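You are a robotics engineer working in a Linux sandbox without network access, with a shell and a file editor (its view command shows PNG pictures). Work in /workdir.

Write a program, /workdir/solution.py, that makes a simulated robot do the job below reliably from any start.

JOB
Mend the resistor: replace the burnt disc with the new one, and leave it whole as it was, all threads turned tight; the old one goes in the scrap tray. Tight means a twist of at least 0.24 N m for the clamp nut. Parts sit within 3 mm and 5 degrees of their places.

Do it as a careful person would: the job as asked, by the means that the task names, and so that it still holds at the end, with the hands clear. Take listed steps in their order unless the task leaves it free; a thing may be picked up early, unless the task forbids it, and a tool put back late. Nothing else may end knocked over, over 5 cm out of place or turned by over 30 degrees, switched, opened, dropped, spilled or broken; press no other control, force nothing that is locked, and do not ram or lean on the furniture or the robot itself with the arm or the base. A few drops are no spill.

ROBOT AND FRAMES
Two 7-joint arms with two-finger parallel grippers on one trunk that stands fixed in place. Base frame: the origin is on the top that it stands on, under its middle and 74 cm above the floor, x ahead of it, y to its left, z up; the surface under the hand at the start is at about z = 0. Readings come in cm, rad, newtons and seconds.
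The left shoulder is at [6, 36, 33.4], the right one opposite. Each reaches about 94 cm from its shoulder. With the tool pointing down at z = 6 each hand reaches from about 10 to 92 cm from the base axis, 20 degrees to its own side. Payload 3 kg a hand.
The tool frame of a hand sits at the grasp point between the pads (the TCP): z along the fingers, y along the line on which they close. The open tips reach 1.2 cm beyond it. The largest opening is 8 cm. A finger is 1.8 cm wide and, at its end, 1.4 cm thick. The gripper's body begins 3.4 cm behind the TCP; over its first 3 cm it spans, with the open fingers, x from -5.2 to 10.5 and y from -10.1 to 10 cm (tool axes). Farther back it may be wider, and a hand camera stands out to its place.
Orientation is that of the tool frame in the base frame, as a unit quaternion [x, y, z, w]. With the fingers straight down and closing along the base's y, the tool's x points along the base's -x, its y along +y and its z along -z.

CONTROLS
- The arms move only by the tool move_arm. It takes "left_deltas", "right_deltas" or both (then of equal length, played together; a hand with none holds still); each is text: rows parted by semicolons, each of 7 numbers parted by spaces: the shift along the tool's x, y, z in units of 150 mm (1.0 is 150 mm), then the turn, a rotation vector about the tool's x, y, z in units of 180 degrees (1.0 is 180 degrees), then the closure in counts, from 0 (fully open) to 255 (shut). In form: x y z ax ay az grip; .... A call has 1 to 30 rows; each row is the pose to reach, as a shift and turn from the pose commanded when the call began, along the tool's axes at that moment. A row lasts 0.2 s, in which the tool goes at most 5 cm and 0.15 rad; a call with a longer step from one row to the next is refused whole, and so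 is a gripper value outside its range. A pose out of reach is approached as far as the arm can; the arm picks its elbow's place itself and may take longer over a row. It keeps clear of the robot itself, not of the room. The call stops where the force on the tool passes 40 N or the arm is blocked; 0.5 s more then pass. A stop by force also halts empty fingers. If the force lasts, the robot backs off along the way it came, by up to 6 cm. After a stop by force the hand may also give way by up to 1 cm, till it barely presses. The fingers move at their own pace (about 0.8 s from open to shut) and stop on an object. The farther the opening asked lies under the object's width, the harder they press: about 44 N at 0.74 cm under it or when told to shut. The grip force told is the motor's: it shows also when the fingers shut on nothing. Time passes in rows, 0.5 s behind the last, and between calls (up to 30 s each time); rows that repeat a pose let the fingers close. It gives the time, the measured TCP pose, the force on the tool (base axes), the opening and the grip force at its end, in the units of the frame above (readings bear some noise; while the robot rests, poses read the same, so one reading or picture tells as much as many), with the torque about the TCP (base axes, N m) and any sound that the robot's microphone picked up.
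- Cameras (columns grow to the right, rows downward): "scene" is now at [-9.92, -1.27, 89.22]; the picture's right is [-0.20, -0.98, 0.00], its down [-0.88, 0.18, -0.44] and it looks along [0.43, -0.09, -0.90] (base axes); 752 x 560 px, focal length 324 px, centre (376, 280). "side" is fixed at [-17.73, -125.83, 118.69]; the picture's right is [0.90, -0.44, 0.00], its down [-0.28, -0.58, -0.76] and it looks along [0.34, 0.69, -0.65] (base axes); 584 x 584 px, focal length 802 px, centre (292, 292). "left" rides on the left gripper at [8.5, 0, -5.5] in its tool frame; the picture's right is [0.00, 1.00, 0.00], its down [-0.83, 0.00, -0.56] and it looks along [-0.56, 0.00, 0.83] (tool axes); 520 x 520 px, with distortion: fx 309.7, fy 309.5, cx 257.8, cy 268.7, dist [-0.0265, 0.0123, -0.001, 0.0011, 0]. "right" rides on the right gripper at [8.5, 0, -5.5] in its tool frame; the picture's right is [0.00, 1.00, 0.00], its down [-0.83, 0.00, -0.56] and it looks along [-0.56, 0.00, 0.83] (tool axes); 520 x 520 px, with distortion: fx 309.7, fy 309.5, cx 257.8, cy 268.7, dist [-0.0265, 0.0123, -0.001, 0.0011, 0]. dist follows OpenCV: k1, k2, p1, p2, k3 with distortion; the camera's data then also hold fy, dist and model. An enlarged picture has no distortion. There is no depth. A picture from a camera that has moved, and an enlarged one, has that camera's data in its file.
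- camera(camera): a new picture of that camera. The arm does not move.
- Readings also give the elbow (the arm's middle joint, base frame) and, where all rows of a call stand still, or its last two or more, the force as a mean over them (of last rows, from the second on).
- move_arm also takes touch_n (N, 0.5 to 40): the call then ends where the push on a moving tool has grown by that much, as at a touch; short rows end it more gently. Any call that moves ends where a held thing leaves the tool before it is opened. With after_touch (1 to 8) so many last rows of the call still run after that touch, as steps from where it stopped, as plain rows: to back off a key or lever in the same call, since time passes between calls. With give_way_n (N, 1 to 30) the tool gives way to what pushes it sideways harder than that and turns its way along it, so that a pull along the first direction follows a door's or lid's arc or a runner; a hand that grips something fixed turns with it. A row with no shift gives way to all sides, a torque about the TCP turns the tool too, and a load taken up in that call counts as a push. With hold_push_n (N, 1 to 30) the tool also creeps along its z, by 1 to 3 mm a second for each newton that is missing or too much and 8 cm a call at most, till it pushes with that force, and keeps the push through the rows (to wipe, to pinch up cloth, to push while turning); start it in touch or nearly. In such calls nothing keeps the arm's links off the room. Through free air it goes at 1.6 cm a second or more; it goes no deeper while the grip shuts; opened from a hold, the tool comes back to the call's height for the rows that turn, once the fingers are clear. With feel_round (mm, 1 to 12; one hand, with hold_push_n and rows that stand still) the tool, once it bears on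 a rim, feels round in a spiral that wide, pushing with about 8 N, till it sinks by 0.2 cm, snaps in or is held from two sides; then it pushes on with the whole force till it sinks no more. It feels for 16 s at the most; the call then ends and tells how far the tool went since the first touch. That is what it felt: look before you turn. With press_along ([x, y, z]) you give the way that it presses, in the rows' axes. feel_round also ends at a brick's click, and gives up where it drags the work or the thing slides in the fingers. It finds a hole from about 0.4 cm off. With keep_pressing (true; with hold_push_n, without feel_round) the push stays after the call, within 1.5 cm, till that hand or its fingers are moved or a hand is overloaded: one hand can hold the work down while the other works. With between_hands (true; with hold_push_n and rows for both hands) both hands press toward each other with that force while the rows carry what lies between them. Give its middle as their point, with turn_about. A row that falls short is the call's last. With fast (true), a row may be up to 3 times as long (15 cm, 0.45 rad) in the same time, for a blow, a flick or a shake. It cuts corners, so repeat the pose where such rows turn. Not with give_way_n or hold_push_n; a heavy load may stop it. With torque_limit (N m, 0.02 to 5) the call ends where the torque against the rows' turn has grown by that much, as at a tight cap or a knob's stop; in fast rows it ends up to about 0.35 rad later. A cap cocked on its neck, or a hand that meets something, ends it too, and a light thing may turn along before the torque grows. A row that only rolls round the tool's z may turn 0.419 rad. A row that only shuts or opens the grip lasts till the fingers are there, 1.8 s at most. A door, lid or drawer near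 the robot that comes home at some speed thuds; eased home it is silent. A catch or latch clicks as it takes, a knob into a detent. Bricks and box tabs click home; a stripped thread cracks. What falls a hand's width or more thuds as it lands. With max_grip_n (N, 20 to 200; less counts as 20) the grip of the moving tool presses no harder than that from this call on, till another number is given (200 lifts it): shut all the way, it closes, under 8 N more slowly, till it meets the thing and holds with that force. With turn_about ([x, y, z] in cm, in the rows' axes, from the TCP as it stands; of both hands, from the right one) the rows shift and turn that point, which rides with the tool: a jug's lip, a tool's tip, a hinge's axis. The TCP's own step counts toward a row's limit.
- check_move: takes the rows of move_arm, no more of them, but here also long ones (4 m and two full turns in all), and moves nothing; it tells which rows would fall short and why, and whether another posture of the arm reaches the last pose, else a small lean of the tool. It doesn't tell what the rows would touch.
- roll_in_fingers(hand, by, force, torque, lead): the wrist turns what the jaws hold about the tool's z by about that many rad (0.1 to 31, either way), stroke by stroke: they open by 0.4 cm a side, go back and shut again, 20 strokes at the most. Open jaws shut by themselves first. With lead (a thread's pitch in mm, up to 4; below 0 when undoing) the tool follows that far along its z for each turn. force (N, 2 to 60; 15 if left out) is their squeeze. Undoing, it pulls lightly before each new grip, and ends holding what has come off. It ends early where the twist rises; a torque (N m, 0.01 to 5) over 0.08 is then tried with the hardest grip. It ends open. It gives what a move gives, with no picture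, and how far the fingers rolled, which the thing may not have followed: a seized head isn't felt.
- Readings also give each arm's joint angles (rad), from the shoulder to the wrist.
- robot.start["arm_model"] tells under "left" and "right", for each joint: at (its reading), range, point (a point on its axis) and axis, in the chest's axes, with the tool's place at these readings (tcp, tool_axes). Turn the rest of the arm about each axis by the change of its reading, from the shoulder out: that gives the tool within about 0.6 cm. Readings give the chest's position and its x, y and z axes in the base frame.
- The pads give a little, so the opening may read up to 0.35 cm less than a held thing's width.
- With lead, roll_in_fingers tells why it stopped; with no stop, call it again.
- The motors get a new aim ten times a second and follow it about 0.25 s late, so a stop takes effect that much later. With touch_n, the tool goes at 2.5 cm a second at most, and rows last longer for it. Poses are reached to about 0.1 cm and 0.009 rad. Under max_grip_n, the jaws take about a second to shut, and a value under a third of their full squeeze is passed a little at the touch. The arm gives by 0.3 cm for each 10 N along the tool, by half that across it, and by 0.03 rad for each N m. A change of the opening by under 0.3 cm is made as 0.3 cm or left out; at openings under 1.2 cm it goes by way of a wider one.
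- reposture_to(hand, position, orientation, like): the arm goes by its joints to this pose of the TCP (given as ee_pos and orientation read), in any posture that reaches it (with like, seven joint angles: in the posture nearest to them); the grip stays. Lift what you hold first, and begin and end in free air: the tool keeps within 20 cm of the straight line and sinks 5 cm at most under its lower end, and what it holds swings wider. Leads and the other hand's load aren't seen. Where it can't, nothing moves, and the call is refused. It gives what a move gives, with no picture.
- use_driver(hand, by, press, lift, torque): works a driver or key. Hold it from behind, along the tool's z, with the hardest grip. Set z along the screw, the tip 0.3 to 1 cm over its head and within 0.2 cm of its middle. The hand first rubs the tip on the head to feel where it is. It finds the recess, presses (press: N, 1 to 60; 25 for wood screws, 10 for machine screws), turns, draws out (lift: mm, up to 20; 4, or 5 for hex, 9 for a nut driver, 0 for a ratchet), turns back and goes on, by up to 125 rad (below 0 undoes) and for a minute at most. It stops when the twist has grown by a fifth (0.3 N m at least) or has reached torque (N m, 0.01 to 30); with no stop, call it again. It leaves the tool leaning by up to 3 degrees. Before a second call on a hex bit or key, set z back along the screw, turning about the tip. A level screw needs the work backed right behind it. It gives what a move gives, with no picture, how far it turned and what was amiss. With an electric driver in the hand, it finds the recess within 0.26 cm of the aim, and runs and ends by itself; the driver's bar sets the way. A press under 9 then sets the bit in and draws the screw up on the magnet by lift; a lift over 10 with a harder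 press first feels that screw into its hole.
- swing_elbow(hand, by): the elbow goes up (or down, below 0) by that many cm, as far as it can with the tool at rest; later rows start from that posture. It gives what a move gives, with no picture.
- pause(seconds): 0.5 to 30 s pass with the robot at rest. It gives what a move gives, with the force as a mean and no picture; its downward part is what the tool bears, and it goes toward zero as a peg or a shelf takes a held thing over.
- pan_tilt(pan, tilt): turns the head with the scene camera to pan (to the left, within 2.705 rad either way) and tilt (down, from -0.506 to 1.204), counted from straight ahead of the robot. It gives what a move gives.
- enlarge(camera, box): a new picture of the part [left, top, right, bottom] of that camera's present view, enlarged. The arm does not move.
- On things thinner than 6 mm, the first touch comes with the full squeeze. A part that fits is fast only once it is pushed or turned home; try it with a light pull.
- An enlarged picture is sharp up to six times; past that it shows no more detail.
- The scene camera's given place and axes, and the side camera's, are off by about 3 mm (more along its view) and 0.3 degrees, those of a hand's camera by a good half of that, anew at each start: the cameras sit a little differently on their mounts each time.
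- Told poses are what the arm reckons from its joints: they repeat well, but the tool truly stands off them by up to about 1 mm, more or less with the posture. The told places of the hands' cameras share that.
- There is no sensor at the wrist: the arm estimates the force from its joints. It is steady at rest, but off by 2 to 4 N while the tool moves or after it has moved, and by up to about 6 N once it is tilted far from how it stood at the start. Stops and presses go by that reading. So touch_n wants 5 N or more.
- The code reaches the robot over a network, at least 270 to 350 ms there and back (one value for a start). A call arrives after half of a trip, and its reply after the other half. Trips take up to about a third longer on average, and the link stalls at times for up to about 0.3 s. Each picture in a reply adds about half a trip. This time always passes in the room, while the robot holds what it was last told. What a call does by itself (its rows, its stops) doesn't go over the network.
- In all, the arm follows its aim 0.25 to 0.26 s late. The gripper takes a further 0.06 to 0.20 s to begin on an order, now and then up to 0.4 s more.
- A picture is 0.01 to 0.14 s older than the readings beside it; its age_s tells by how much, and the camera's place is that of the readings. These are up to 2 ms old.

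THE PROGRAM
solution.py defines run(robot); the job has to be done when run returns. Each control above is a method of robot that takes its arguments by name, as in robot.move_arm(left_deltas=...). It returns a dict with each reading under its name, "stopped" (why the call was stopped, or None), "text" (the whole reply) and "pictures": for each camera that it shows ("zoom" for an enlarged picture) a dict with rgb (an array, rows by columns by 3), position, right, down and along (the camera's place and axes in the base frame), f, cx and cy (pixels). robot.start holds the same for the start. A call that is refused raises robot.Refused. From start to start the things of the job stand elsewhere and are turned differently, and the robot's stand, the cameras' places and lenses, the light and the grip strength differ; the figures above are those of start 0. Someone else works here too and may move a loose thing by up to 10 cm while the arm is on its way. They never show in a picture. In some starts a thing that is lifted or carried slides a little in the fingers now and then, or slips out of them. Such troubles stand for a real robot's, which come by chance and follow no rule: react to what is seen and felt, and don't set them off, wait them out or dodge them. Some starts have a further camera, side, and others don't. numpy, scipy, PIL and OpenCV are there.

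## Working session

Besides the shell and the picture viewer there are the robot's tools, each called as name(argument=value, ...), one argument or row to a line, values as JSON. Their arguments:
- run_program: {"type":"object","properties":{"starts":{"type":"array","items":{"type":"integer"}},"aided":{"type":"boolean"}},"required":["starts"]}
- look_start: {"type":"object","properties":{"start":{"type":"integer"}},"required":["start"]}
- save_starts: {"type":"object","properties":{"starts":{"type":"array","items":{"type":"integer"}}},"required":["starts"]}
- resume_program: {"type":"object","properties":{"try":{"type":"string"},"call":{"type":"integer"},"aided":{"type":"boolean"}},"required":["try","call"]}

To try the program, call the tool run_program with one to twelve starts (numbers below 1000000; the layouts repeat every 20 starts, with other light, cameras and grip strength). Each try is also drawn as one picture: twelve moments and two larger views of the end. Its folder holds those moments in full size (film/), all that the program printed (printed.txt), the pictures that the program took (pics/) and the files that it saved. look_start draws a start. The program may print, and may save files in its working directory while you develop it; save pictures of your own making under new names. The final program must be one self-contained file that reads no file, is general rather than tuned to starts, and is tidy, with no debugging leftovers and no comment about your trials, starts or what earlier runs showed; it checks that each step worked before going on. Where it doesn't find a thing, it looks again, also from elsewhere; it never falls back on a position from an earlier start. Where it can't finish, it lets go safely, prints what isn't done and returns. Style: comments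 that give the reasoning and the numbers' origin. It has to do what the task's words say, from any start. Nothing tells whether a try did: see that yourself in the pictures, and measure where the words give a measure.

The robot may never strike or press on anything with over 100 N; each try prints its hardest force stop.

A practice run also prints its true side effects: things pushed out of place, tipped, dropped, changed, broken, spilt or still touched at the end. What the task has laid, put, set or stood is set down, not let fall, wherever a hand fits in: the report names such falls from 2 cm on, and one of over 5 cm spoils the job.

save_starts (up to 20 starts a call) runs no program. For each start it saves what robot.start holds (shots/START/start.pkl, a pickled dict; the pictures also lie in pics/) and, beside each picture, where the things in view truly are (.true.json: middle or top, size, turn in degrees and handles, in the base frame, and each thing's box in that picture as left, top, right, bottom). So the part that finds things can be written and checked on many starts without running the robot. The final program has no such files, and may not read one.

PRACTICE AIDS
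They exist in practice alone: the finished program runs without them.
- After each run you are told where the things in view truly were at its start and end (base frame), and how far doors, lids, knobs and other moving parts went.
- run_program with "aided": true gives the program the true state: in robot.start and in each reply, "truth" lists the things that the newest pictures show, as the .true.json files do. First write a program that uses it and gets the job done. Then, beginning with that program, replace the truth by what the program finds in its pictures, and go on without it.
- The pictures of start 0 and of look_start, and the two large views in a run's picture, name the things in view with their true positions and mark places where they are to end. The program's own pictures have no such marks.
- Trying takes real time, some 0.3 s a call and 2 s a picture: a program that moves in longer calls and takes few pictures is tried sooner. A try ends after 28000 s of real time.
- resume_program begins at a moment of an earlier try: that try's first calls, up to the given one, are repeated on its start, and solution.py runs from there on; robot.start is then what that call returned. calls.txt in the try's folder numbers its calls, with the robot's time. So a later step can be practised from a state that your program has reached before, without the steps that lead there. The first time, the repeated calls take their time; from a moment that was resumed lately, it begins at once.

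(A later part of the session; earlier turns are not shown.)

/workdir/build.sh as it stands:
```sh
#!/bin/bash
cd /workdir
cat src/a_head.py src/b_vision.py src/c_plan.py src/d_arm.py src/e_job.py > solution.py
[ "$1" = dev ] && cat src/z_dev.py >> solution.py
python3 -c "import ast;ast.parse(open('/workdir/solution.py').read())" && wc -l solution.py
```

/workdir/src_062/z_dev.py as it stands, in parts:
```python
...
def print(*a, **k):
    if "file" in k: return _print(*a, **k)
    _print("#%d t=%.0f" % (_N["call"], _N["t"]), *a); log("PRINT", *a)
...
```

View /workdir/runs/063_start308/film.png

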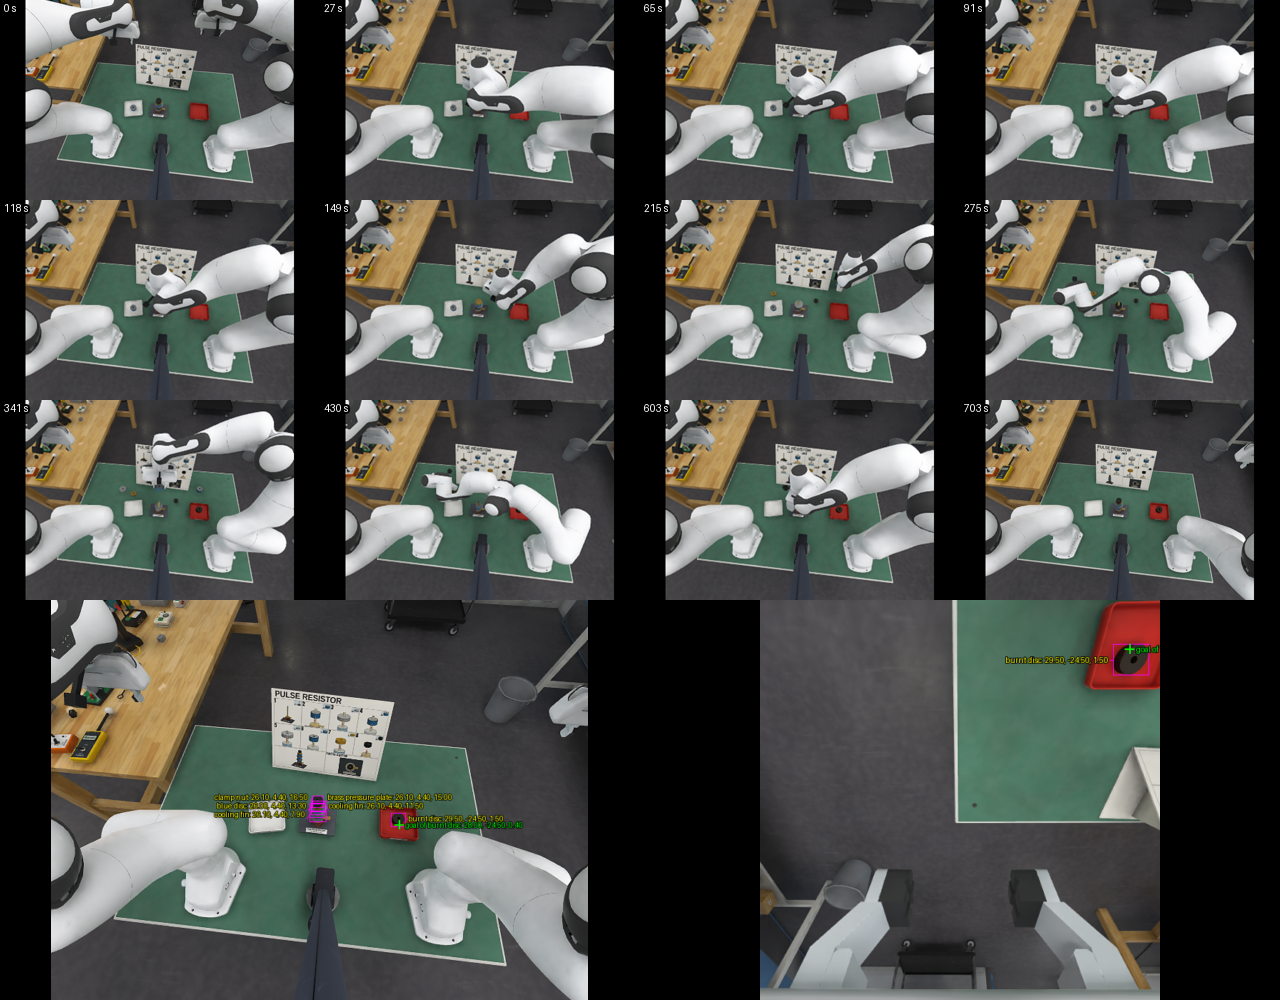

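run_program(
  starts=[310,311,312,313,314,315,316,317,318,319],
)

```text
start 310: the program ran to its end; ended at 610 s after 343 calls; force stops 0; side effects: none; picture: runs/064_start310/film.png
truly, at the start (base frame, cm): blue disc middle [31.0, -0.5, 6.1], turned -90.0 degrees; cooling fin middle [31.0, -0.5, 7.9], turned -90.0 degrees; new disc middle [22.3, 28.9, 1.5], turned -30.0 degrees; cooling fin middle [31.0, -0.5, 11.5], turned -90.0 degrees; blue disc middle [31.0, -0.5, 13.3], turned -90.0 degrees; brass pressure plate middle [31.0, -0.5, 15.0], turned -90.0 degrees; clamp nut middle [31.0, -0.5, 16.5], turned -90.0 degrees; burnt disc middle [31.0, -0.5, 9.7], turned -90.0 degrees; pulse scrap top [33.0, -29.5, 0.4], turned -90.0 degrees; leaflet middle [57.8, 4.7, 13.3], turned -83.0 degrees
truly, at the end (base frame, cm): blue disc middle [30.9, -0.4, 6.1], turned -91.0 degrees; cooling fin middle [30.9, -0.4, 7.9], turned -91.0 degrees; new disc middle [31.0, -0.4, 9.7], turned -56.0 degrees; cooling fin middle [30.9, -0.3, 11.5], turned 44.0 degrees; blue disc middle [30.9, -0.4, 13.3], turned 104.0 degrees; brass pressure plate middle [30.9, -0.4, 15.0], turned -63.0 degrees; clamp nut middle [31.0, -0.4, 16.5], turned -47.0 degrees; burnt disc middle [34.4, -29.7, 1.5], turned 150.0 degrees; pulse scrap top [33.0, -29.5, 0.4], turned -90.0 degrees
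Setback: the upper fin is not where it was.
The resistor is mended, and the burnt disc is in the scrap tray.

start 311: the program ran to its end; ended at 617 s after 353 calls; force stops 0; side effects: none; picture: runs/064_start311/film.png
truly, at the start (base frame, cm): blue disc middle [31.0, -5.5, 6.1], turned -90.0 degrees; cooling fin middle [31.0, -5.5, 7.9], turned -90.0 degrees; new disc middle [19.9, 21.0, 1.5], turned -28.0 degrees; cooling fin middle [31.0, -5.5, 11.5], turned -90.0 degrees; blue disc middle [31.0, -5.5, 13.3], turned -90.0 degrees; brass pressure plate middle [31.0, -5.5, 15.0], turned -90.0 degrees; clamp nut middle [31.0, -5.5, 16.5], turned -90.0 degrees; burnt disc middle [31.0, -5.5, 9.7], turned -90.0 degrees; pulse scrap top [33.0, -34.5, 0.4], turned -90.0 degrees; leaflet middle [54.9, -16.6, 13.3], turned -100.0 degrees; scrap tray middle [33.0, -34.5, 1.5], turned -90.0 degrees; resistor foot middle [31.0, -5.5, 8.5], turned -90.0 degrees
truly, at the end (base frame, cm): blue disc middle [31.1, -5.5, 6.1], turned -91.0 degrees; cooling fin middle [31.1, -5.5, 7.9], turned -91.0 degrees; new disc middle [31.1, -5.5, 9.7], turned -32.0 degrees; cooling fin middle [31.1, -5.5, 11.5], turned -150.0 degrees; blue disc middle [31.1, -5.5, 13.3], turned -91.0 degrees; brass pressure plate middle [31.1, -5.5, 15.0], turned 5.0 degrees; clamp nut middle [31.1, -5.5, 16.5], turned -121.0 degrees; burnt disc middle [31.6, -34.0, 1.5], turned -91.0 degrees; pulse scrap top [33.0, -34.5, 0.4], turned -90.0 degrees
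Setback: the part slipped out of the fingers.
The resistor is mended, and the burnt disc is in the scrap tray.

start 312: the program ran to its end; ended at 593 s after 335 calls; force stops 0; side effects: none; picture: runs/064_start312/film.png
truly, at the start (base frame, cm): blue disc middle [31.0, -5.5, 6.1], turned -90.0 degrees; cooling fin middle [31.0, -5.5, 7.9], turned -90.0 degrees; new disc middle [35.1, 17.8, 1.5], turned 14.0 degrees; cooling fin middle [31.0, -5.5, 11.5], turned -90.0 degrees; blue disc middle [31.0, -5.5, 13.3], turned -90.0 degrees; brass pressure plate middle [31.0, -5.5, 15.0], turned -90.0 degrees; clamp nut middle [31.0, -5.5, 16.5], turned -90.0 degrees; burnt disc middle [31.0, -5.5, 9.7], turned -90.0 degrees; pulse scrap top [33.0, -34.5, 0.4], turned -90.0 degrees; leaflet middle [59.5, -10.2, 13.3], turned -94.0 degrees; scrap tray middle [33.0, -34.5, 1.5], turned -90.0 degrees
truly, at the end (base frame, cm): blue disc middle [31.0, -5.5, 6.1], turned -91.0 degrees; cooling fin middle [31.0, -5.5, 7.9], turned -91.0 degrees; new disc middle [31.1, -5.5, 9.7], turned -31.0 degrees; cooling fin middle [31.0, -5.5, 11.5], turned -121.0 degrees; blue disc middle [31.0, -5.5, 13.3], turned -90.0 degrees; brass pressure plate middle [31.0, -5.5, 15.0], turned -90.0 degrees; clamp nut middle [31.0, -5.5, 16.5], turned -95.0 degrees; burnt disc middle [34.5, -34.5, 1.5], turned 180.0 degrees; pulse scrap top [33.0, -34.5, 0.4], turned -90.0 degrees
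The resistor is mended, and the burnt disc is in the scrap tray.

start 313: the program ran to its end; ended at 613 s after 394 calls; force stops 0; side effects: none; picture: runs/064_start313/film.png
truly, at the start (base frame, cm): blue disc middle [26.0, 4.5, 6.1], turned -90.0 degrees; cooling fin middle [26.0, 4.5, 7.9], turned -90.0 degrees; new disc middle [34.8, 36.5, 1.5], turned -1.0 degrees; cooling fin middle [26.0, 4.5, 11.5], turned -90.0 degrees; blue disc middle [26.0, 4.5, 13.3], turned -90.0 degrees; brass pressure plate middle [26.0, 4.5, 15.0], turned -90.0 degrees; clamp nut middle [26.0, 4.5, 16.5], turned -90.0 degrees; burnt disc middle [26.0, 4.5, 9.7], turned -90.0 degrees; pulse scrap top [28.0, -24.5, 0.4], turned -90.0 degrees; leaflet middle [52.6, -1.1, 13.3], turned -97.0 degrees; spares dish middle [34.8, 36.5, 0.8], turned -91.0 degrees; resistor foot middle [26.0, 4.5, 8.5], turned -90.0 degrees; scrap tray middle [28.0, -24.5, 1.5], turned -90.0 degrees
truly, at the end (base frame, cm): blue disc middle [26.1, 4.5, 6.1], turned -91.0 degrees; cooling fin middle [26.1, 4.5, 7.9], turned -91.0 degrees; new disc middle [26.1, 4.5, 9.7], turned -1.0 degrees; cooling fin middle [26.0, 4.5, 11.5], turned 76.0 degrees; blue disc middle [26.1, 4.6, 13.3], turned -81.0 degrees; brass pressure plate middle [26.0, 4.5, 15.0], turned -83.0 degrees; clamp nut middle [26.1, 4.5, 16.5], turned 11.0 degrees; burnt disc middle [28.1, -24.9, 1.5], turned 167.0 degrees; pulse scrap top [28.0, -24.5, 0.4], turned -90.0 degrees
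The resistor is mended, and the burnt disc is in the scrap tray.

start 314: the program ran to its end; ended at 591 s after 328 calls; force stops 0; side effects: none; picture: runs/064_start314/film.png
truly, at the start (base frame, cm): blue disc middle [31.0, -0.5, 6.1], turned -90.0 degrees; cooling fin middle [31.0, -0.5, 7.9], turned -90.0 degrees; new disc middle [22.6, 25.6, 1.5], turned 32.0 degrees; cooling fin middle [31.0, -0.5, 11.5], turned -90.0 degrees; blue disc middle [31.0, -0.5, 13.3], turned -90.0 degrees; brass pressure plate middle [31.0, -0.5, 15.0], turned -90.0 degrees; clamp nut middle [31.0, -0.5, 16.5], turned -90.0 degrees; burnt disc middle [31.0, -0.5, 9.7], turned -90.0 degrees; pulse scrap top [33.0, -29.5, 0.4], turned -90.0 degrees; leaflet middle [54.6, -0.1, 13.3], turned -78.0 degrees; scrap tray middle [33.0, -29.5, 1.5], turned -90.0 degrees
truly, at the end (base frame, cm): blue disc middle [31.0, -0.5, 6.1], turned -91.0 degrees; cooling fin middle [31.0, -0.5, 7.9], turned -91.0 degrees; new disc middle [31.0, -0.5, 9.7], turned 33.0 degrees; cooling fin middle [31.0, -0.5, 11.5], turned 3.0 degrees; blue disc middle [31.0, -0.5, 13.3], turned 150.0 degrees; brass pressure plate middle [31.0, -0.5, 15.0], turned -77.0 degrees; clamp nut middle [31.0, -0.5, 16.5], turned 134.0 degrees; burnt disc middle [33.0, -29.3, 1.5], turned 180.0 degrees; pulse scrap top [33.0, -29.5, 0.4], turned -90.0 degrees
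The resistor is mended, and the burnt disc is in the scrap tray.

start 315: the program ran to its end; ended at 881 s after 424 calls; force stops 0; side effects: none; picture: runs/064_start315/film.png
truly, at the start (base frame, cm): blue disc middle [31.0, -0.5, 6.1], turned -90.0 degrees; cooling fin middle [31.0, -0.5, 7.9], turned -90.0 degrees; new disc middle [41.3, 26.5, 1.5], turned -1.0 degrees; cooling fin middle [31.0, -0.5, 11.5], turned -90.0 degrees; blue disc middle [31.0, -0.5, 13.3], turned -90.0 degrees; brass pressure plate middle [31.0, -0.5, 15.0], turned -90.0 degrees; clamp nut middle [31.0, -0.5, 16.5], turned -90.0 degrees; burnt disc middle [31.0, -0.5, 9.7], turned -90.0 degrees; pulse scrap top [33.0, -29.5, 0.4], turned -90.0 degrees; leaflet middle [61.9, -7.2, 13.3], turned -89.0 degrees; scrap tray middle [33.0, -29.5, 1.5], turned -90.0 degrees; spares dish middle [41.3, 26.5, 0.8], turned -91.0 degrees; resistor foot middle [31.0, -0.5, 8.5], turned -90.0 degrees
truly, at the end (base frame, cm): blue disc middle [33.5, -2.5, 6.1], turned -117.0 degrees; cooling fin middle [33.6, -2.4, 7.9], turned -117.0 degrees; new disc middle [33.6, -2.4, 9.7], turned -34.0 degrees; cooling fin middle [33.6, -2.4, 11.5], turned 81.0 degrees; blue disc middle [33.6, -2.5, 13.3], turned -122.0 degrees; brass pressure plate middle [33.6, -2.5, 15.0], turned -105.0 degrees; clamp nut middle [33.6, -2.5, 16.5], turned 130.0 degrees; burnt disc middle [32.8, -30.6, 1.5], turned -15.0 degrees; pulse scrap top [33.0, -29.5, 0.4], turned -90.0 degrees
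Setback: the part slipped out of the fingers.
Setback: the clamp nut did not go on the rod.
Setback: the clamp nut did not go on the rod.
Setback: the clamp nut did not go on the rod.
Setback: the part slipped out of the fingers.
The resistor is mended, and the burnt disc is in the scrap tray.

start 316: the program ran to its end; ended at 626 s after 344 calls; force stops 0; side effects: none; picture: runs/064_start316/film.png
truly, at the start (base frame, cm): blue disc middle [31.0, -5.5, 6.1], turned -90.0 degrees; cooling fin middle [31.0, -5.5, 7.9], turned -90.0 degrees; new disc middle [30.1, 22.1, 1.5], turned 31.0 degrees; cooling fin middle [31.0, -5.5, 11.5], turned -90.0 degrees; blue disc middle [31.0, -5.5, 13.3], turned -90.0 degrees; brass pressure plate middle [31.0, -5.5, 15.0], turned -90.0 degrees; clamp nut middle [31.0, -5.5, 16.5], turned -90.0 degrees; burnt disc middle [31.0, -5.5, 9.7], turned -90.0 degrees; pulse scrap top [33.0, -34.5, 0.4], turned -90.0 degrees; leaflet middle [59.5, -9.2, 13.3], turned -91.0 degrees; resistor foot middle [31.0, -5.5, 8.5], turned -90.0 degrees; spares dish middle [30.1, 22.1, 0.8], turned -59.0 degrees
truly, at the end (base frame, cm): blue disc middle [31.0, -5.5, 6.1], turned -90.0 degrees; cooling fin middle [31.0, -5.5, 7.9], turned -90.0 degrees; new disc middle [31.0, -5.5, 9.7], turned -15.0 degrees; cooling fin middle [31.0, -5.5, 11.5], turned -106.0 degrees; blue disc middle [31.0, -5.5, 13.3], turned -89.0 degrees; brass pressure plate middle [31.0, -5.5, 15.0], turned -90.0 degrees; clamp nut middle [31.0, -5.5, 16.5], turned -100.0 degrees; burnt disc middle [34.5, -34.3, 1.5], turned 165.0 degrees; pulse scrap top [33.0, -34.5, 0.4], turned -90.0 degrees
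The resistor is mended, and the burnt disc is in the scrap tray.

start 317: the program ran to its end; ended at 598 s after 344 calls; force stops 0; side effects: none; picture: runs/064_start317/film.png
truly, at the start (base frame, cm): blue disc middle [31.0, -5.5, 6.1], turned -90.0 degrees; cooling fin middle [31.0, -5.5, 7.9], turned -90.0 degrees; new disc middle [27.3, 23.6, 1.5], turned -3.0 degrees; cooling fin middle [31.0, -5.5, 11.5], turned -90.0 degrees; blue disc middle [31.0, -5.5, 13.3], turned -90.0 degrees; brass pressure plate middle [31.0, -5.5, 15.0], turned -90.0 degrees; clamp nut middle [31.0, -5.5, 16.5], turned -90.0 degrees; burnt disc middle [31.0, -5.5, 9.7], turned -90.0 degrees; pulse scrap top [33.0, -34.5, 0.4], turned -90.0 degrees; leaflet middle [54.1, -11.7, 13.3], turned -90.0 degrees; scrap tray middle [33.0, -34.5, 1.5], turned -90.0 degrees
truly, at the end (base frame, cm): blue disc middle [31.0, -5.5, 6.1], turned -91.0 degrees; cooling fin middle [31.0, -5.5, 7.9], turned -91.0 degrees; new disc middle [31.0, -5.5, 9.7], turned -4.0 degrees; cooling fin middle [31.0, -5.5, 11.5], turned -108.0 degrees; blue disc middle [31.0, -5.5, 13.3], turned -91.0 degrees; brass pressure plate middle [31.0, -5.5, 15.0], turned -121.0 degrees; clamp nut middle [31.0, -5.5, 16.5], turned -138.0 degrees; burnt disc middle [34.2, -34.2, 1.5], turned 165.0 degrees; pulse scrap top [33.0, -34.5, 0.4], turned -90.0 degrees
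The resistor is mended, and the burnt disc is in the scrap tray.

start 318: the program ran to its end; ended at 616 s after 337 calls; force stops 0; side effects: none; picture: runs/064_start318/film.png
truly, at the start (base frame, cm): blue disc middle [31.0, -0.5, 6.1], turned -90.0 degrees; cooling fin middle [31.0, -0.5, 7.9], turned -90.0 degrees; new disc middle [23.8, 30.2, 1.5], turned 32.0 degrees; cooling fin middle [31.0, -0.5, 11.5], turned -90.0 degrees; blue disc middle [31.0, -0.5, 13.3], turned -90.0 degrees; brass pressure plate middle [31.0, -0.5, 15.0], turned -90.0 degrees; clamp nut middle [31.0, -0.5, 16.5], turned -90.0 degrees; burnt disc middle [31.0, -0.5, 9.7], turned -90.0 degrees; pulse scrap top [33.0, -29.5, 0.4], turned -90.0 degrees; leaflet middle [56.8, 3.8, 13.3], turned -93.0 degrees; scrap tray middle [33.0, -29.5, 1.5], turned -90.0 degrees
truly, at the end (base frame, cm): blue disc middle [31.1, -0.5, 6.1], turned -91.0 degrees; cooling fin middle [31.1, -0.5, 7.9], turned -91.0 degrees; new disc middle [31.1, -0.5, 9.7], turned 33.0 degrees; cooling fin middle [31.1, -0.5, 11.5], turned -122.0 degrees; blue disc middle [31.1, -0.5, 13.3], turned -91.0 degrees; brass pressure plate middle [31.1, -0.5, 15.0], turned -79.0 degrees; clamp nut middle [31.1, -0.5, 16.5], turned 130.0 degrees; burnt disc middle [33.1, -29.5, 1.5], turned -168.0 degrees; pulse scrap top [33.0, -29.5, 0.4], turned -90.0 degrees
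The resistor is mended, and the burnt disc is in the scrap tray.

start 319: the program ran to its end; ended at 632 s after 357 calls; force stops 0; side effects: none; picture: runs/064_start319/film.png
truly, at the start (base frame, cm): blue disc middle [21.0, 4.5, 6.1], turned -90.0 degrees; cooling fin middle [21.0, 4.5, 7.9], turned -90.0 degrees; new disc middle [23.0, 32.2, 1.5], turned -32.0 degrees; cooling fin middle [21.0, 4.5, 11.5], turned -90.0 degrees; blue disc middle [21.0, 4.5, 13.3], turned -90.0 degrees; brass pressure plate middle [21.0, 4.5, 15.0], turned -90.0 degrees; clamp nut middle [21.0, 4.5, 16.5], turned -90.0 degrees; burnt disc middle [21.0, 4.5, 9.7], turned -90.0 degrees; pulse scrap top [23.0, -24.5, 0.4], turned -90.0 degrees; leaflet middle [51.5, 6.4, 13.3], turned -90.0 degrees; spares dish middle [23.0, 32.2, 0.8], turned -122.0 degrees
truly, at the end (base frame, cm): blue disc middle [21.0, 4.5, 6.1], turned -91.0 degrees; cooling fin middle [21.0, 4.5, 7.9], turned -91.0 degrees; new disc middle [21.0, 4.5, 9.7], turned -47.0 degrees; cooling fin middle [21.0, 4.5, 11.5], turned -61.0 degrees; blue disc middle [21.0, 4.5, 13.3], turned -136.0 degrees; brass pressure plate middle [21.0, 4.5, 15.0], turned -167.0 degrees; clamp nut middle [21.0, 4.5, 16.5], turned 170.0 degrees; burnt disc middle [22.8, -24.4, 1.5], turned -75.0 degrees; pulse scrap top [23.0, -24.5, 0.4], turned -90.0 degrees
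The resistor is mended, and the burnt disc is in the scrap tray.
```

```bash
cd /workdir && cp solution.py solution_063.py && cat runs/064_start315/printed.txt; ls runs/064_start315/pics | wc -l; ls runs/064_start315/pics | tr '\n' ' ' | cut -c1-2500; echo; awk '{printf "%s:%s:%s ", $1,$2,substr($4,1,6)}' runs/064_start315/calls.txt | fold -w 220; cat mont.py
```

```text
Setback: the part slipped out of the fingers.
Setback: the clamp nut did not go on the rod.
Setback: the clamp nut did not go on the rod.
Setback: the clamp nut did not go on the rod.
Setback: the part slipped out of the fingers.
The resistor is mended, and the burnt disc is in the scrap tray.
158
000_left.json 000_left.png 000_right.json 000_right.png 000_scene.json 000_scene.png 000_side.json 000_side.png 006_zoom.json 006_zoom.png 009_zoom.json 009_zoom.png 012_zoom.json 012_zoom.png 016_zoom.json 016_zoom.png 019_zoom.json 019_zoom.png 031_zoom.json 031_zoom.png 040_zoom.json 040_zoom.png 049_zoom.json 049_zoom.png 059_zoom.json 059_zoom.png 067_zoom.json 067_zoom.png 076_zoom.json 076_zoom.png 085_zoom.json 085_zoom.png 097_zoom.json 097_zoom.png 104_zoom.json 104_zoom.png 108_zoom.json 108_zoom.png 116_zoom.json 116_zoom.png 123_zoom.json 123_zoom.png 127_zoom.json 127_zoom.png 130_zoom.json 130_zoom.png 138_zoom.json 138_zoom.png 145_zoom.json 145_zoom.png 149_zoom.json 149_zoom.png 158_zoom.json 158_zoom.png 165_zoom.json 165_zoom.png 168_zoom.json 168_zoom.png 171_zoom.json 171_zoom.png 179_zoom.json 179_zoom.png 186_zoom.json 186_zoom.png 189_zoom.json 189_zoom.png 196_zoom.json 196_zoom.png 197_zoom.json 197_zoom.png 205_zoom.json 205_zoom.png 208_zoom.json 208_zoom.png 219_zoom.json 219_zoom.png 223_zoom.json 223_zoom.png 227_zoom.json 227_zoom.png 233_zoom.json 233_zoom.png 234_zoom.json 234_zoom.png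 242_zoom.json 242_zoom.png 245_zoom.json 245_zoom.png 251_zoom.json 251_zoom.png 252_zoom.json 252_zoom.png 259_zoom.json 259_zoom.png 262_zoom.json 262_zoom.png 269_zoom.json 269_zoom.png 270_zoom.json 270_zoom.png 276_zoom.json 276_zoom.png 279_zoom.json 279_zoom.png 287_zoom.json 287_zoom.png 288_zoom.json 288_zoom.png 306_zoom.json 306_zoom.png 309_zoom.json 309_zoom.png 310_zoom.json 310_zoom.png 328_zoom.json 328_zoom.png 331_zoom.json 331_zoom.png 332_zoom.json 332_zoom.png 350_zoom.json 350_zoom.png 352_zoom.json 352_zoom.png 354_zoom.json 354_zoom.png 363_zoom.json 363_zoom.png 366_zoom.json 366_zoom.png 368_zoom.json 368_zoom.png 373_zoom.json 373_zoom.png 382_zoom.json 382_zoom.png 390_zoom.json 390_zoom.png 398_zoom.json 398_zoom.png 407_zoom.json 407_zoom.png 415_zoom.json 415_zoom.png 423_zoom.json 423_zoom.png 432_zoom.json 432_zoom.png 440_zoom.json 440_zoom.png 448_zoom.json 448_zoom.png 457_zoom.json 457_zoom.png 465_zoom.json 465_zoom.png 473_zoom.json 473_zoom.png 

1:4.6:move_a 2:4.9:check_ 3:7.9:move_a 4:9.1:repost 5:9.4:enlarg 6:15.5:move_a 7:15.8:enlarg 8:20.9:move_a 9:21.3:enlarg 10:27.1:move_a 11:28.8:move_a 12:29.1:enlarg 13:32.6:move_a 14:32.9:enlarg 15:34.2:move_a 16:37.1:m
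ove_a 17:39.0:move_a 18:40.1:move_a 19:42.4:move_a 20:43.4:move_a 21:46.5:move_a 22:47.5:move_a 23:51.4:move_a 24:51.7:enlarg 25:53.1:move_a 26:54.8:move_a 27:55.8:move_a 28:59.5:move_a 29:60.5:move_a 30:64.3:move_a 31:6
4.7:enlarg 32:66.0:move_a 33:67.8:move_a 34:68.8:move_a 35:72.4:move_a 36:73.5:move_a 37:77.3:move_a 38:77.7:enlarg 39:79.0:move_a 40:81.8:move_a 41:82.8:move_a 42:86.5:move_a 43:87.5:move_a 44:92.5:move_a 45:92.9:enlarg
 46:94.5:move_a 47:96.4:move_a 48:97.4:move_a 49:101.1:move_a 50:102.2:move_a 51:106.0:move_a 52:106.3:enlarg 53:107.7:move_a 54:109.4:move_a 55:110.5:move_a 56:114.2:move_a 57:115.2:move_a 58:119.1:move_a 59:119.4:enlar
g 60:120.7:move_a 61:122.5:move_a 62:123.5:move_a 63:127.2:move_a 64:128.2:move_a 65:132.0:move_a 66:132.4:enlarg 67:133.7:move_a 68:135.2:move_a 69:136.2:move_a 70:139.9:move_a 71:140.9:move_a 72:143.1:move_a 73:144.2:m
ove_a 74:144.9:check_ 75:150.0:move_a 76:150.3:enlarg 77:151.7:move_a 78:153.6:move_a 79:155.7:move_a 80:156.9:move_a 81:158.1:move_a 82:158.5:enlarg 83:161.0:check_ 84:164.8:move_a 85:165.2:enlarg 86:166.5:move_a 87:170
.0:move_a 88:171.7:move_a 89:173.8:move_a 90:174.7:check_ 91:178.9:move_a 92:179.3:enlarg 93:181.4:move_a 94:183.5:move_a 95:185.7:move_a 96:186.9:move_a 97:188.1:move_a 98:188.5:enlarg 99:189.2:check_ 100:192.9:move_a 1
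01:193.2:enlarg 102:194.0:check_ 103:197.1:move_a 104:197.4:enlarg 105:198.8:move_a 106:202.9:move_a 107:204.8:move_a 108:207.8:move_a 109:208.9:check_ 110:212.3:move_a 111:212.6:enlarg 112:214.0:move_a 113:216.0:move_a 
114:218.2:move_a 115:219.6:move_a 116:221.0:move_a 117:221.3:enlarg 118:222.2:check_ 119:225.6:move_a 120:225.9:enlarg 121:227.4:move_a 122:232.4:move_a 123:234.3:move_a 124:238.1:move_a 125:238.8:check_ 126:244.2:move_a
 127:246.3:move_a 128:246.6:enlarg 129:248.2:move_a 130:250.2:move_a 131:252.4:move_a 132:253.7:move_a 133:254.9:move_a 134:255.3:enlarg 135:256.1:check_ 136:259.7:move_a 137:260.0:enlarg 138:260.8:check_ 139:263.9:move_
a 140:264.2:enlarg 141:265.6:move_a 142:271.2:move_a 143:273.1:move_a 144:277.6:move_a 145:278.4:check_ 146:283.0:move_a 147:283.4:enlarg 148:285.6:move_a 149:287.5:move_a 150:289.6:move_a 151:290.8:move_a 152:292.8:move
_a 153:293.1:enlarg 154:293.9:check_ 155:299.5:move_a 156:299.9:enlarg 157:301.2:move_a 158:304.7:move_a 159:306.5:move_a 160:307.0:check_ 161:310.8:move_a 162:311.2:enlarg 163:311.8:enlarg 164:313.3:move_a 165:314.5:mov
e_a 166:318.9:move_a 167:320.2:move_a 168:321.5:move_a 169:322.9:move_a 170:323.2:enlarg 171:324.0:check_ 172:327.6:move_a 173:327.9:enlarg 174:329.2:move_a 175:332.8:move_a 176:334.5:move_a 177:335.0:check_ 178:336.9:mo
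ve_a 179:338.5:move_a 180:338.9:check_ 181:343.5:move_a 182:345.2:repost 183:345.6:enlarg 184:347.5:check_ 185:350.5:move_a 186:351.6:repost 187:351.9:enlarg 188:352.9:check_ 189:357.9:move_a 190:358.3:enlarg 191:359.7:m
ove_a 192:363.2:move_a 193:365.1:move_a 194:365.6:check_ 195:369.5:move_a 196:369.8:enlarg 197:370.4:enlarg 198:371.9:move_a 199:373.0:move_a 200:376.5:move_a 201:377.9:move_a 202:379.2:move_a 203:380.6:move_a 204:381.0:
enlarg 205:381.8:check_ 206:385.3:move_a 207:385.7:enlarg 208:387.0:move_a 209:390.6:move_a 210:392.5:move_a 211:393.1:check_ 212:396.9:move_a 213:397.2:enlarg 214:397.9:enlarg 215:399.2:move_a 216:400.2:move_a 217:403.6
:move_a 218:404.8:move_a 219:406.0:move_a 220:406.4:enlarg 221:407.2:check_ 222:410.6:move_a 223:411.0:enlarg 224:412.2:move_a 225:415.9:move_a 226:417.8:move_a 227:418.3:check_ 228:422.1:move_a 229:422.5:enlarg 230:423.
1:enlarg 231:424.4:move_a 232:425.5:move_a 233:428.0:move_a 234:429.2:move_a 235:430.5:move_a 236:430.8:enlarg 237:431.6:check_ 238:435.0:move_a 239:435.4:enlarg 240:438.4:move_a 241:442.2:move_a 242:443.7:move_a 243:449
.1:move_a 244:454.7:move_a 245:455.8:move_a 246:456.1:enlarg 247:456.7:enlarg 248:458.8:move_a 249:459.9:move_a 250:461.3:move_a 251:466.9:move_a 252:468.2:move_a 253:485.6:move_a 254:486.9:move_a 255:494.2:move_a 256:49
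5.6:move_a 257:503.4:move_a 258:504.8:move_a 259:505.2:check_ 260:510.6:move_a 261:513.9:move_a 262:515.0:repost 263:515.3:enlarg 264:522.3:move_a 265:525.5:move_a 266:525.9:enlarg 267:526.5:enlarg 268:527.8:move_a 269:5
28.9:move_a 270:530.2:move_a 271:535.3:move_a 272:536.6:move_a 273:542.3:move_a 274:543.7:move_a 275:561.1:move_a 276:562.4:move_a 277:579.6:move_a 278:581.9:move_a 279:582.2:check_ 280:587.7:move_a 281:590.9:move_a 282:
592.1:repost 283:592.4:enlarg 284:599.3:move_a 285:602.5:move_a 286:602.9:enlarg 287:603.5:enlarg 288:605.0:move_a 289:606.0:move_a 290:607.4:move_a 291:612.4:move_a 292:613.8:move_a 293:620.1:move_a 294:621.4:move_a 295
:638.8:move_a 296:640.1:move_a 297:652.3:move_a 298:653.9:move_a 299:654.2:check_ 300:659.6:move_a 301:662.9:move_a 302:664.0:repost 303:664.4:enlarg 304:668.9:move_a 305:669.2:enlarg 306:672.7:move_a 307:673.0:enlarg 30
8:679.0:move_a 309:681.1:move_a 310:682.7:move_a 311:683.0:check_ 312:689.2:move_a 313:693.2:move_a 314:695.0:repost 315:695.3:enlarg 316:702.1:move_a 317:705.4:move_a 318:705.7:enlarg 319:709.0:move_a 320:709.3:enlarg 3
21:710.7:move_a 322:713.3:move_a 323:714.5:move_a 324:716.0:move_a 325:716.3:enlarg 326:717.7:move_a 327:719.6:move_a 328:720.7:move_a 329:722.3:move_a 330:723.3:move_a 331:724.6:move_a 332:725.8:move_a 333:726.1:enlarg 
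334:727.5:move_a 335:728.7:move_a 336:729.8:move_a 337:733.8:move_a 338:734.8:move_a 339:736.0:move_a 340:739.7:move_a 341:740.0:enlarg 342:741.4:move_a 343:743.1:move_a 344:744.1:move_a 345:750.4:move_a 346:751.4:move_a
 347:752.8:move_a 348:756.4:move_a 349:756.8:enlarg 350:758.1:move_a 351:759.9:move_a 352:760.9:move_a 353:764.5:move_a 354:765.5:move_a 355:767.0:move_a 356:770.6:move_a 357:771.0:enlarg 358:772.4:move_a 359:774.1:move_
a 360:775.1:move_a 361:778.8:move_a 362:779.8:move_a 363:781.0:move_a 364:784.7:move_a 365:785.0:enlarg 366:786.4:move_a 367:787.6:move_a 368:788.6:move_a 369:794.3:move_a 370:795.3:move_a 371:796.5:move_a 372:800.2:move
_a 373:800.7:enlarg 374:802.0:move_a 375:803.7:move_a 376:804.8:move_a 377:810.0:move_a 378:811.0:move_a 379:812.3:move_a 380:815.9:move_a 381:816.3:enlarg 382:817.6:move_a 383:818.9:move_a 384:819.9:move_a 385:823.5:mov
e_a 386:824.6:move_a 387:825.8:move_a 388:829.5:move_a 389:829.8:enlarg 390:831.2:move_a 391:832.9:move_a 392:833.9:move_a 393:840.8:move_a 394:841.8:move_a 395:843.0:move_a 396:844.2:move_a 397:844.6:enlarg 398:845.9:mo
ve_a 399:847.7:move_a 400:848.7:move_a 401:850.3:move_a 402:851.4:move_a 403:853.0:move_a 404:854.3:move_a 405:854.6:enlarg 406:856.0:move_a 407:857.7:move_a 408:858.8:move_a 409:860.4:move_a 410:861.4:move_a 411:862.7:m
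ove_a 412:863.9:move_a 413:864.2:enlarg 414:865.6:move_a 415:867.4:move_a 416:868.4:move_a 417:870.0:move_a 418:871.0:move_a 419:872.3:move_a 420:873.5:move_a 421:873.8:enlarg 422:874.4:check_ 423:879.1:move_a 424:880.5:
repost import sys,pickle,numpy as np
from PIL import Image,ImageDraw
def mont(fs,out,size=390,cols=4):
    rows=(len(fs)+cols-1)//cols
    W=Image.new('RGB',(size*cols,size*rows))
    for i,f in enumerate(fs):
        if isinstance(f,str):
            im=Image.fromarray(pickle.load(open(f,'rb'))['pic']['rgb']) if f.endswith('pkl') else Image.open(f).convert('RGB')
            lab=f.split('/')[-1]
        else: im,lab=Image.fromarray(f[0]),f[1]
        s=size/max(im.size); im=im.resize((int(im.size[0]*s),int(im.size[1]*s)),Image.LANCZOS); ImageDraw.Draw(im).text((3,3),lab,fill=(255,255,0))
        W.paste(im,((i%cols)*size,(i//cols)*size))
    W.save(out)
if __name__=='__main__': mont(sys.argv[4:],sys.argv[1],int(sys.argv[2]),int(sys.argv[3]))
```

View /workdir/runs/064_start315/film.png

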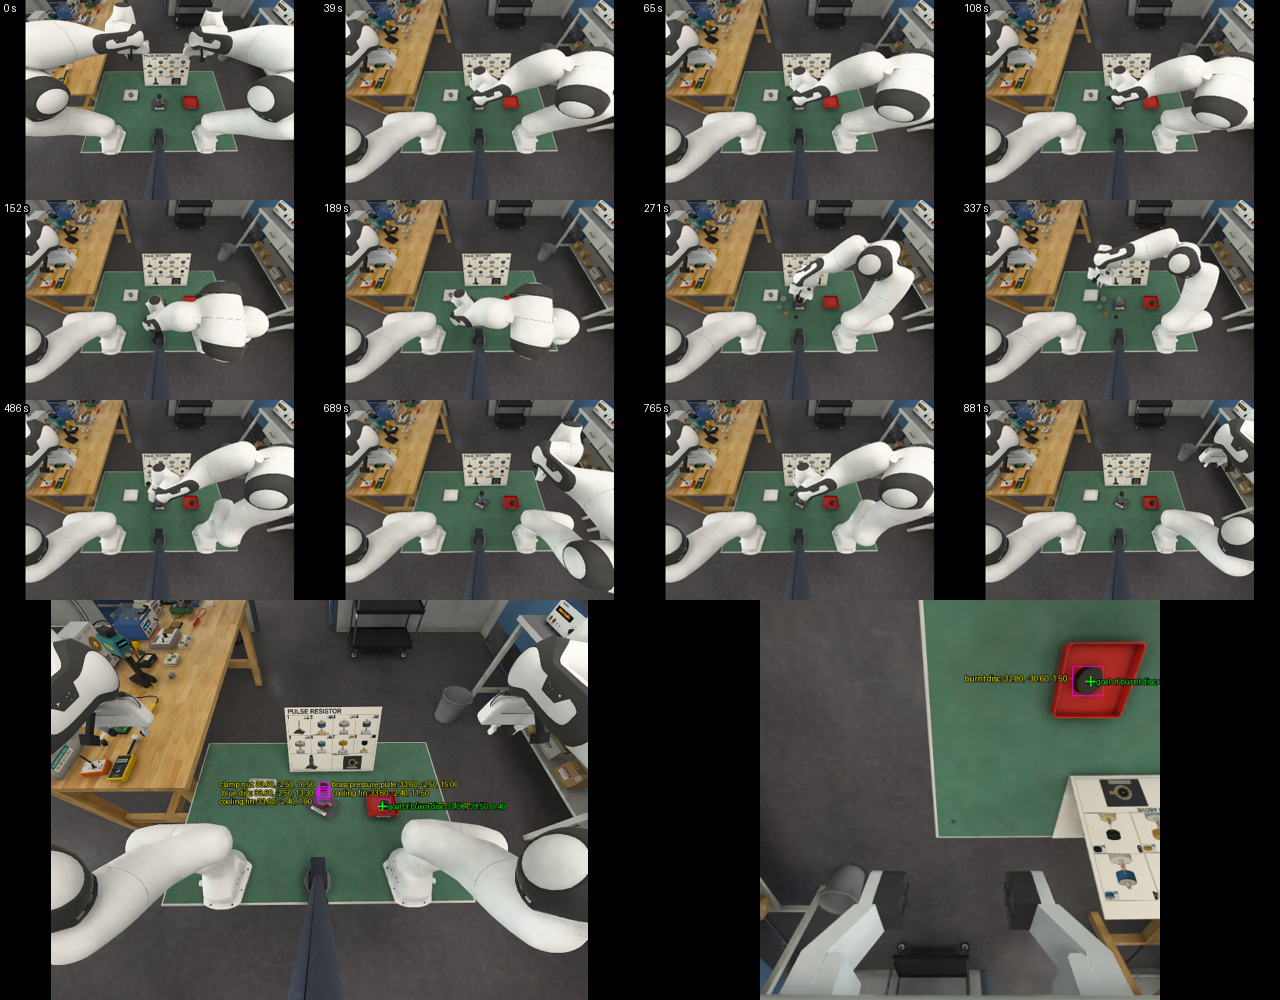

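```bash
cd /workdir && P=runs/064_start315/pics; python3 mont.py tmp/m315.png 400 4 $P/279_zoom.png $P/287_zoom.png $P/288_zoom.png $P/309_zoom.png $P/310_zoom.png $P/331_zoom.png $P/332_zoom.png $P/352_zoom.png $P/354_zoom.png $P/363_zoom.png $P/366_zoom.png $P/368_zoom.png; ./build.sh dev
```

```text
1521 solution.py
```

View /workdir/tmp/m315.png

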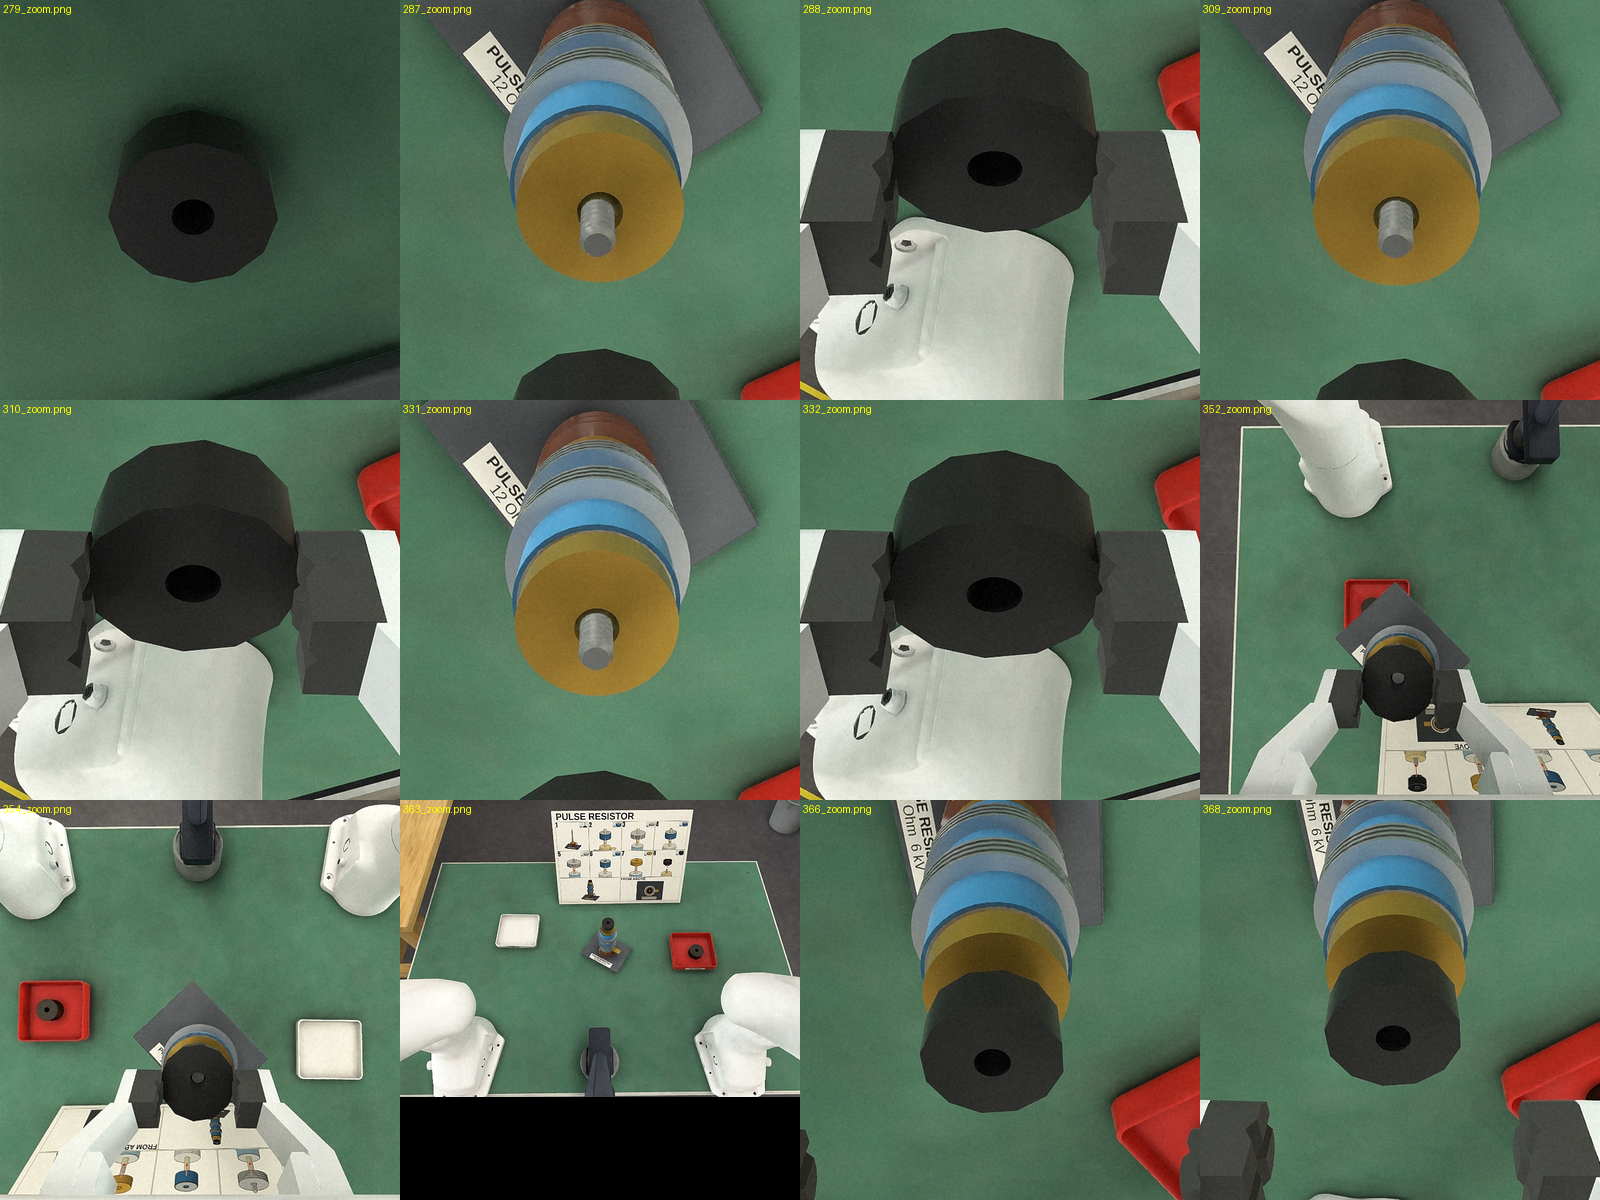

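run_program(
  starts=[315,303,308],
  aided=true,
)

```text
start 315: the program ran to its end; ended at 604 s after 344 calls; force stops 0; side effects: none; picture: runs/065_start315/film.png
truly, at the start (base frame, cm): blue disc middle [31.0, -0.5, 6.1], turned -90.0 degrees; cooling fin middle [31.0, -0.5, 7.9], turned -90.0 degrees; new disc middle [41.3, 26.5, 1.5], turned -1.0 degrees; cooling fin middle [31.0, -0.5, 11.5], turned -90.0 degrees; blue disc middle [31.0, -0.5, 13.3], turned -90.0 degrees; brass pressure plate middle [31.0, -0.5, 15.0], turned -90.0 degrees; clamp nut middle [31.0, -0.5, 16.5], turned -90.0 degrees; burnt disc middle [31.0, -0.5, 9.7], turned -90.0 degrees; pulse scrap top [33.0, -29.5, 0.4], turned -90.0 degrees; leaflet middle [61.9, -7.2, 13.3], turned -89.0 degrees; scrap tray middle [33.0, -29.5, 1.5], turned -90.0 degrees; spares dish middle [41.3, 26.5, 0.8], turned -91.0 degrees; resistor foot middle [31.0, -0.5, 8.5], turned -90.0 degrees
truly, at the end (base frame, cm): blue disc middle [31.0, -0.5, 6.1], turned -91.0 degrees; cooling fin middle [31.0, -0.5, 7.9], turned -91.0 degrees; new disc middle [31.0, -0.5, 9.7], turned 13.0 degrees; cooling fin middle [31.0, -0.4, 11.5], turned 60.0 degrees; blue disc middle [31.1, -0.5, 13.3], turned -89.0 degrees; brass pressure plate middle [31.0, -0.4, 15.0], turned -73.0 degrees; clamp nut middle [31.0, -0.5, 16.5], turned 162.0 degrees; burnt disc middle [32.9, -29.0, 1.5], turned -95.0 degrees; pulse scrap top [33.0, -29.5, 0.4], turned -90.0 degrees
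#344 t=604 The resistor is mended, and the burnt disc is in the scrap tray.
#344 t=604 end

start 303: the program ran to its end; ended at 611 s after 337 calls; force stops 1, the hardest at 40 N; side effects: none; picture: runs/065_start303/film.png
truly, at the start (base frame, cm): blue disc middle [31.0, -5.5, 6.1], turned -90.0 degrees; cooling fin middle [31.0, -5.5, 7.9], turned -90.0 degrees; new disc middle [22.0, 13.3, 1.5], turned -30.0 degrees; cooling fin middle [31.0, -5.5, 11.5], turned -90.0 degrees; blue disc middle [31.0, -5.5, 13.3], turned -90.0 degrees; brass pressure plate middle [31.0, -5.5, 15.0], turned -90.0 degrees; clamp nut middle [31.0, -5.5, 16.5], turned -90.0 degrees; burnt disc middle [31.0, -5.5, 9.7], turned -90.0 degrees; pulse scrap top [33.0, -34.5, 0.4], turned -90.0 degrees; leaflet middle [56.2, -4.7, 13.3], turned -94.0 degrees; scrap tray middle [33.0, -34.5, 1.5], turned -90.0 degrees; resistor foot middle [31.0, -5.5, 8.5], turned -90.0 degrees
truly, at the end (base frame, cm): blue disc middle [31.1, -5.5, 6.1], turned -90.0 degrees; cooling fin middle [31.1, -5.5, 7.9], turned -90.0 degrees; new disc middle [31.1, -5.5, 9.7], turned -30.0 degrees; cooling fin middle [31.1, -5.5, 11.5], turned -75.0 degrees; blue disc middle [31.1, -5.5, 13.3], turned -90.0 degrees; brass pressure plate middle [31.1, -5.5, 15.0], turned -89.0 degrees; clamp nut middle [31.1, -5.5, 16.5], turned 104.0 degrees; burnt disc middle [33.3, -34.5, 1.5], turned -164.0 degrees; pulse scrap top [33.0, -34.5, 0.4], turned -90.0 degrees
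#337 t=611 The resistor is mended, and the burnt disc is in the scrap tray.
#337 t=611 end

start 308: the program ran to its end; ended at 588 s after 330 calls; force stops 0; side effects: none; picture: runs/065_start308/film.png
truly, at the start (base frame, cm): blue disc middle [26.0, 4.5, 6.1], turned -90.0 degrees; cooling fin middle [26.0, 4.5, 7.9], turned -90.0 degrees; new disc middle [25.9, 23.1, 1.5], turned 12.0 degrees; cooling fin middle [26.0, 4.5, 11.5], turned -90.0 degrees; blue disc middle [26.0, 4.5, 13.3], turned -90.0 degrees; brass pressure plate middle [26.0, 4.5, 15.0], turned -90.0 degrees; clamp nut middle [26.0, 4.5, 16.5], turned -90.0 degrees; burnt disc middle [26.0, 4.5, 9.7], turned -90.0 degrees; pulse scrap top [28.0, -24.5, 0.4], turned -90.0 degrees; leaflet middle [56.3, 3.8, 13.3], turned -93.0 degrees
truly, at the end (base frame, cm): blue disc middle [26.2, 4.5, 6.1], turned -88.0 degrees; cooling fin middle [26.2, 4.5, 7.9], turned -88.0 degrees; new disc middle [26.1, 4.4, 9.7], turned -17.0 degrees; cooling fin middle [26.1, 4.4, 11.5], turned 48.0 degrees; blue disc middle [26.1, 4.4, 13.3], turned -88.0 degrees; brass pressure plate middle [26.1, 4.4, 15.0], turned -14.0 degrees; clamp nut middle [26.1, 4.4, 16.5], turned -160.0 degrees; burnt disc middle [29.1, -24.5, 1.5], turned -73.0 degrees; pulse scrap top [28.0, -24.5, 0.4], turned -90.0 degrees
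#330 t=588 The resistor is mended, and the burnt disc is in the scrap tray.
#330 t=588 end
```

```bash
cd /workdir && cat probe_print.py; cat > solution.py <<'EOF'
def show(tag, r):
    T = r.get("truth") or []
    print(tag, "p", r.get("right_ee_pos"), "q", r.get("right_orientation"), "F", r.get("right_force"), "T", r.get("right_ft_torque"), "w", r.get("right_gripper_width"), r.get("stopped"))
    print("   ", [(t["name"], t.get("centre"), t.get("yaw"), t.get("tilt")) for t in T if t["name"] in ("clamp nut", "brass pressure plate", "blue disc")])
def run(robot):
    show("start", robot.start)
    print(robot.start["text"][:900])
    show("pic", robot.camera(camera="right"))
    show("pic", robot.camera(camera="scene"))
EOF
```

```text
def run(robot):
    print("\n".join(l for l in robot.start["text"].split("\n") if not l.startswith(("left","chest","head"))))
    for t in robot.start.get("truth") or []:
        print(t["name"], t.get("centre"), t.get("yaw"), t.get("tilt"))
```

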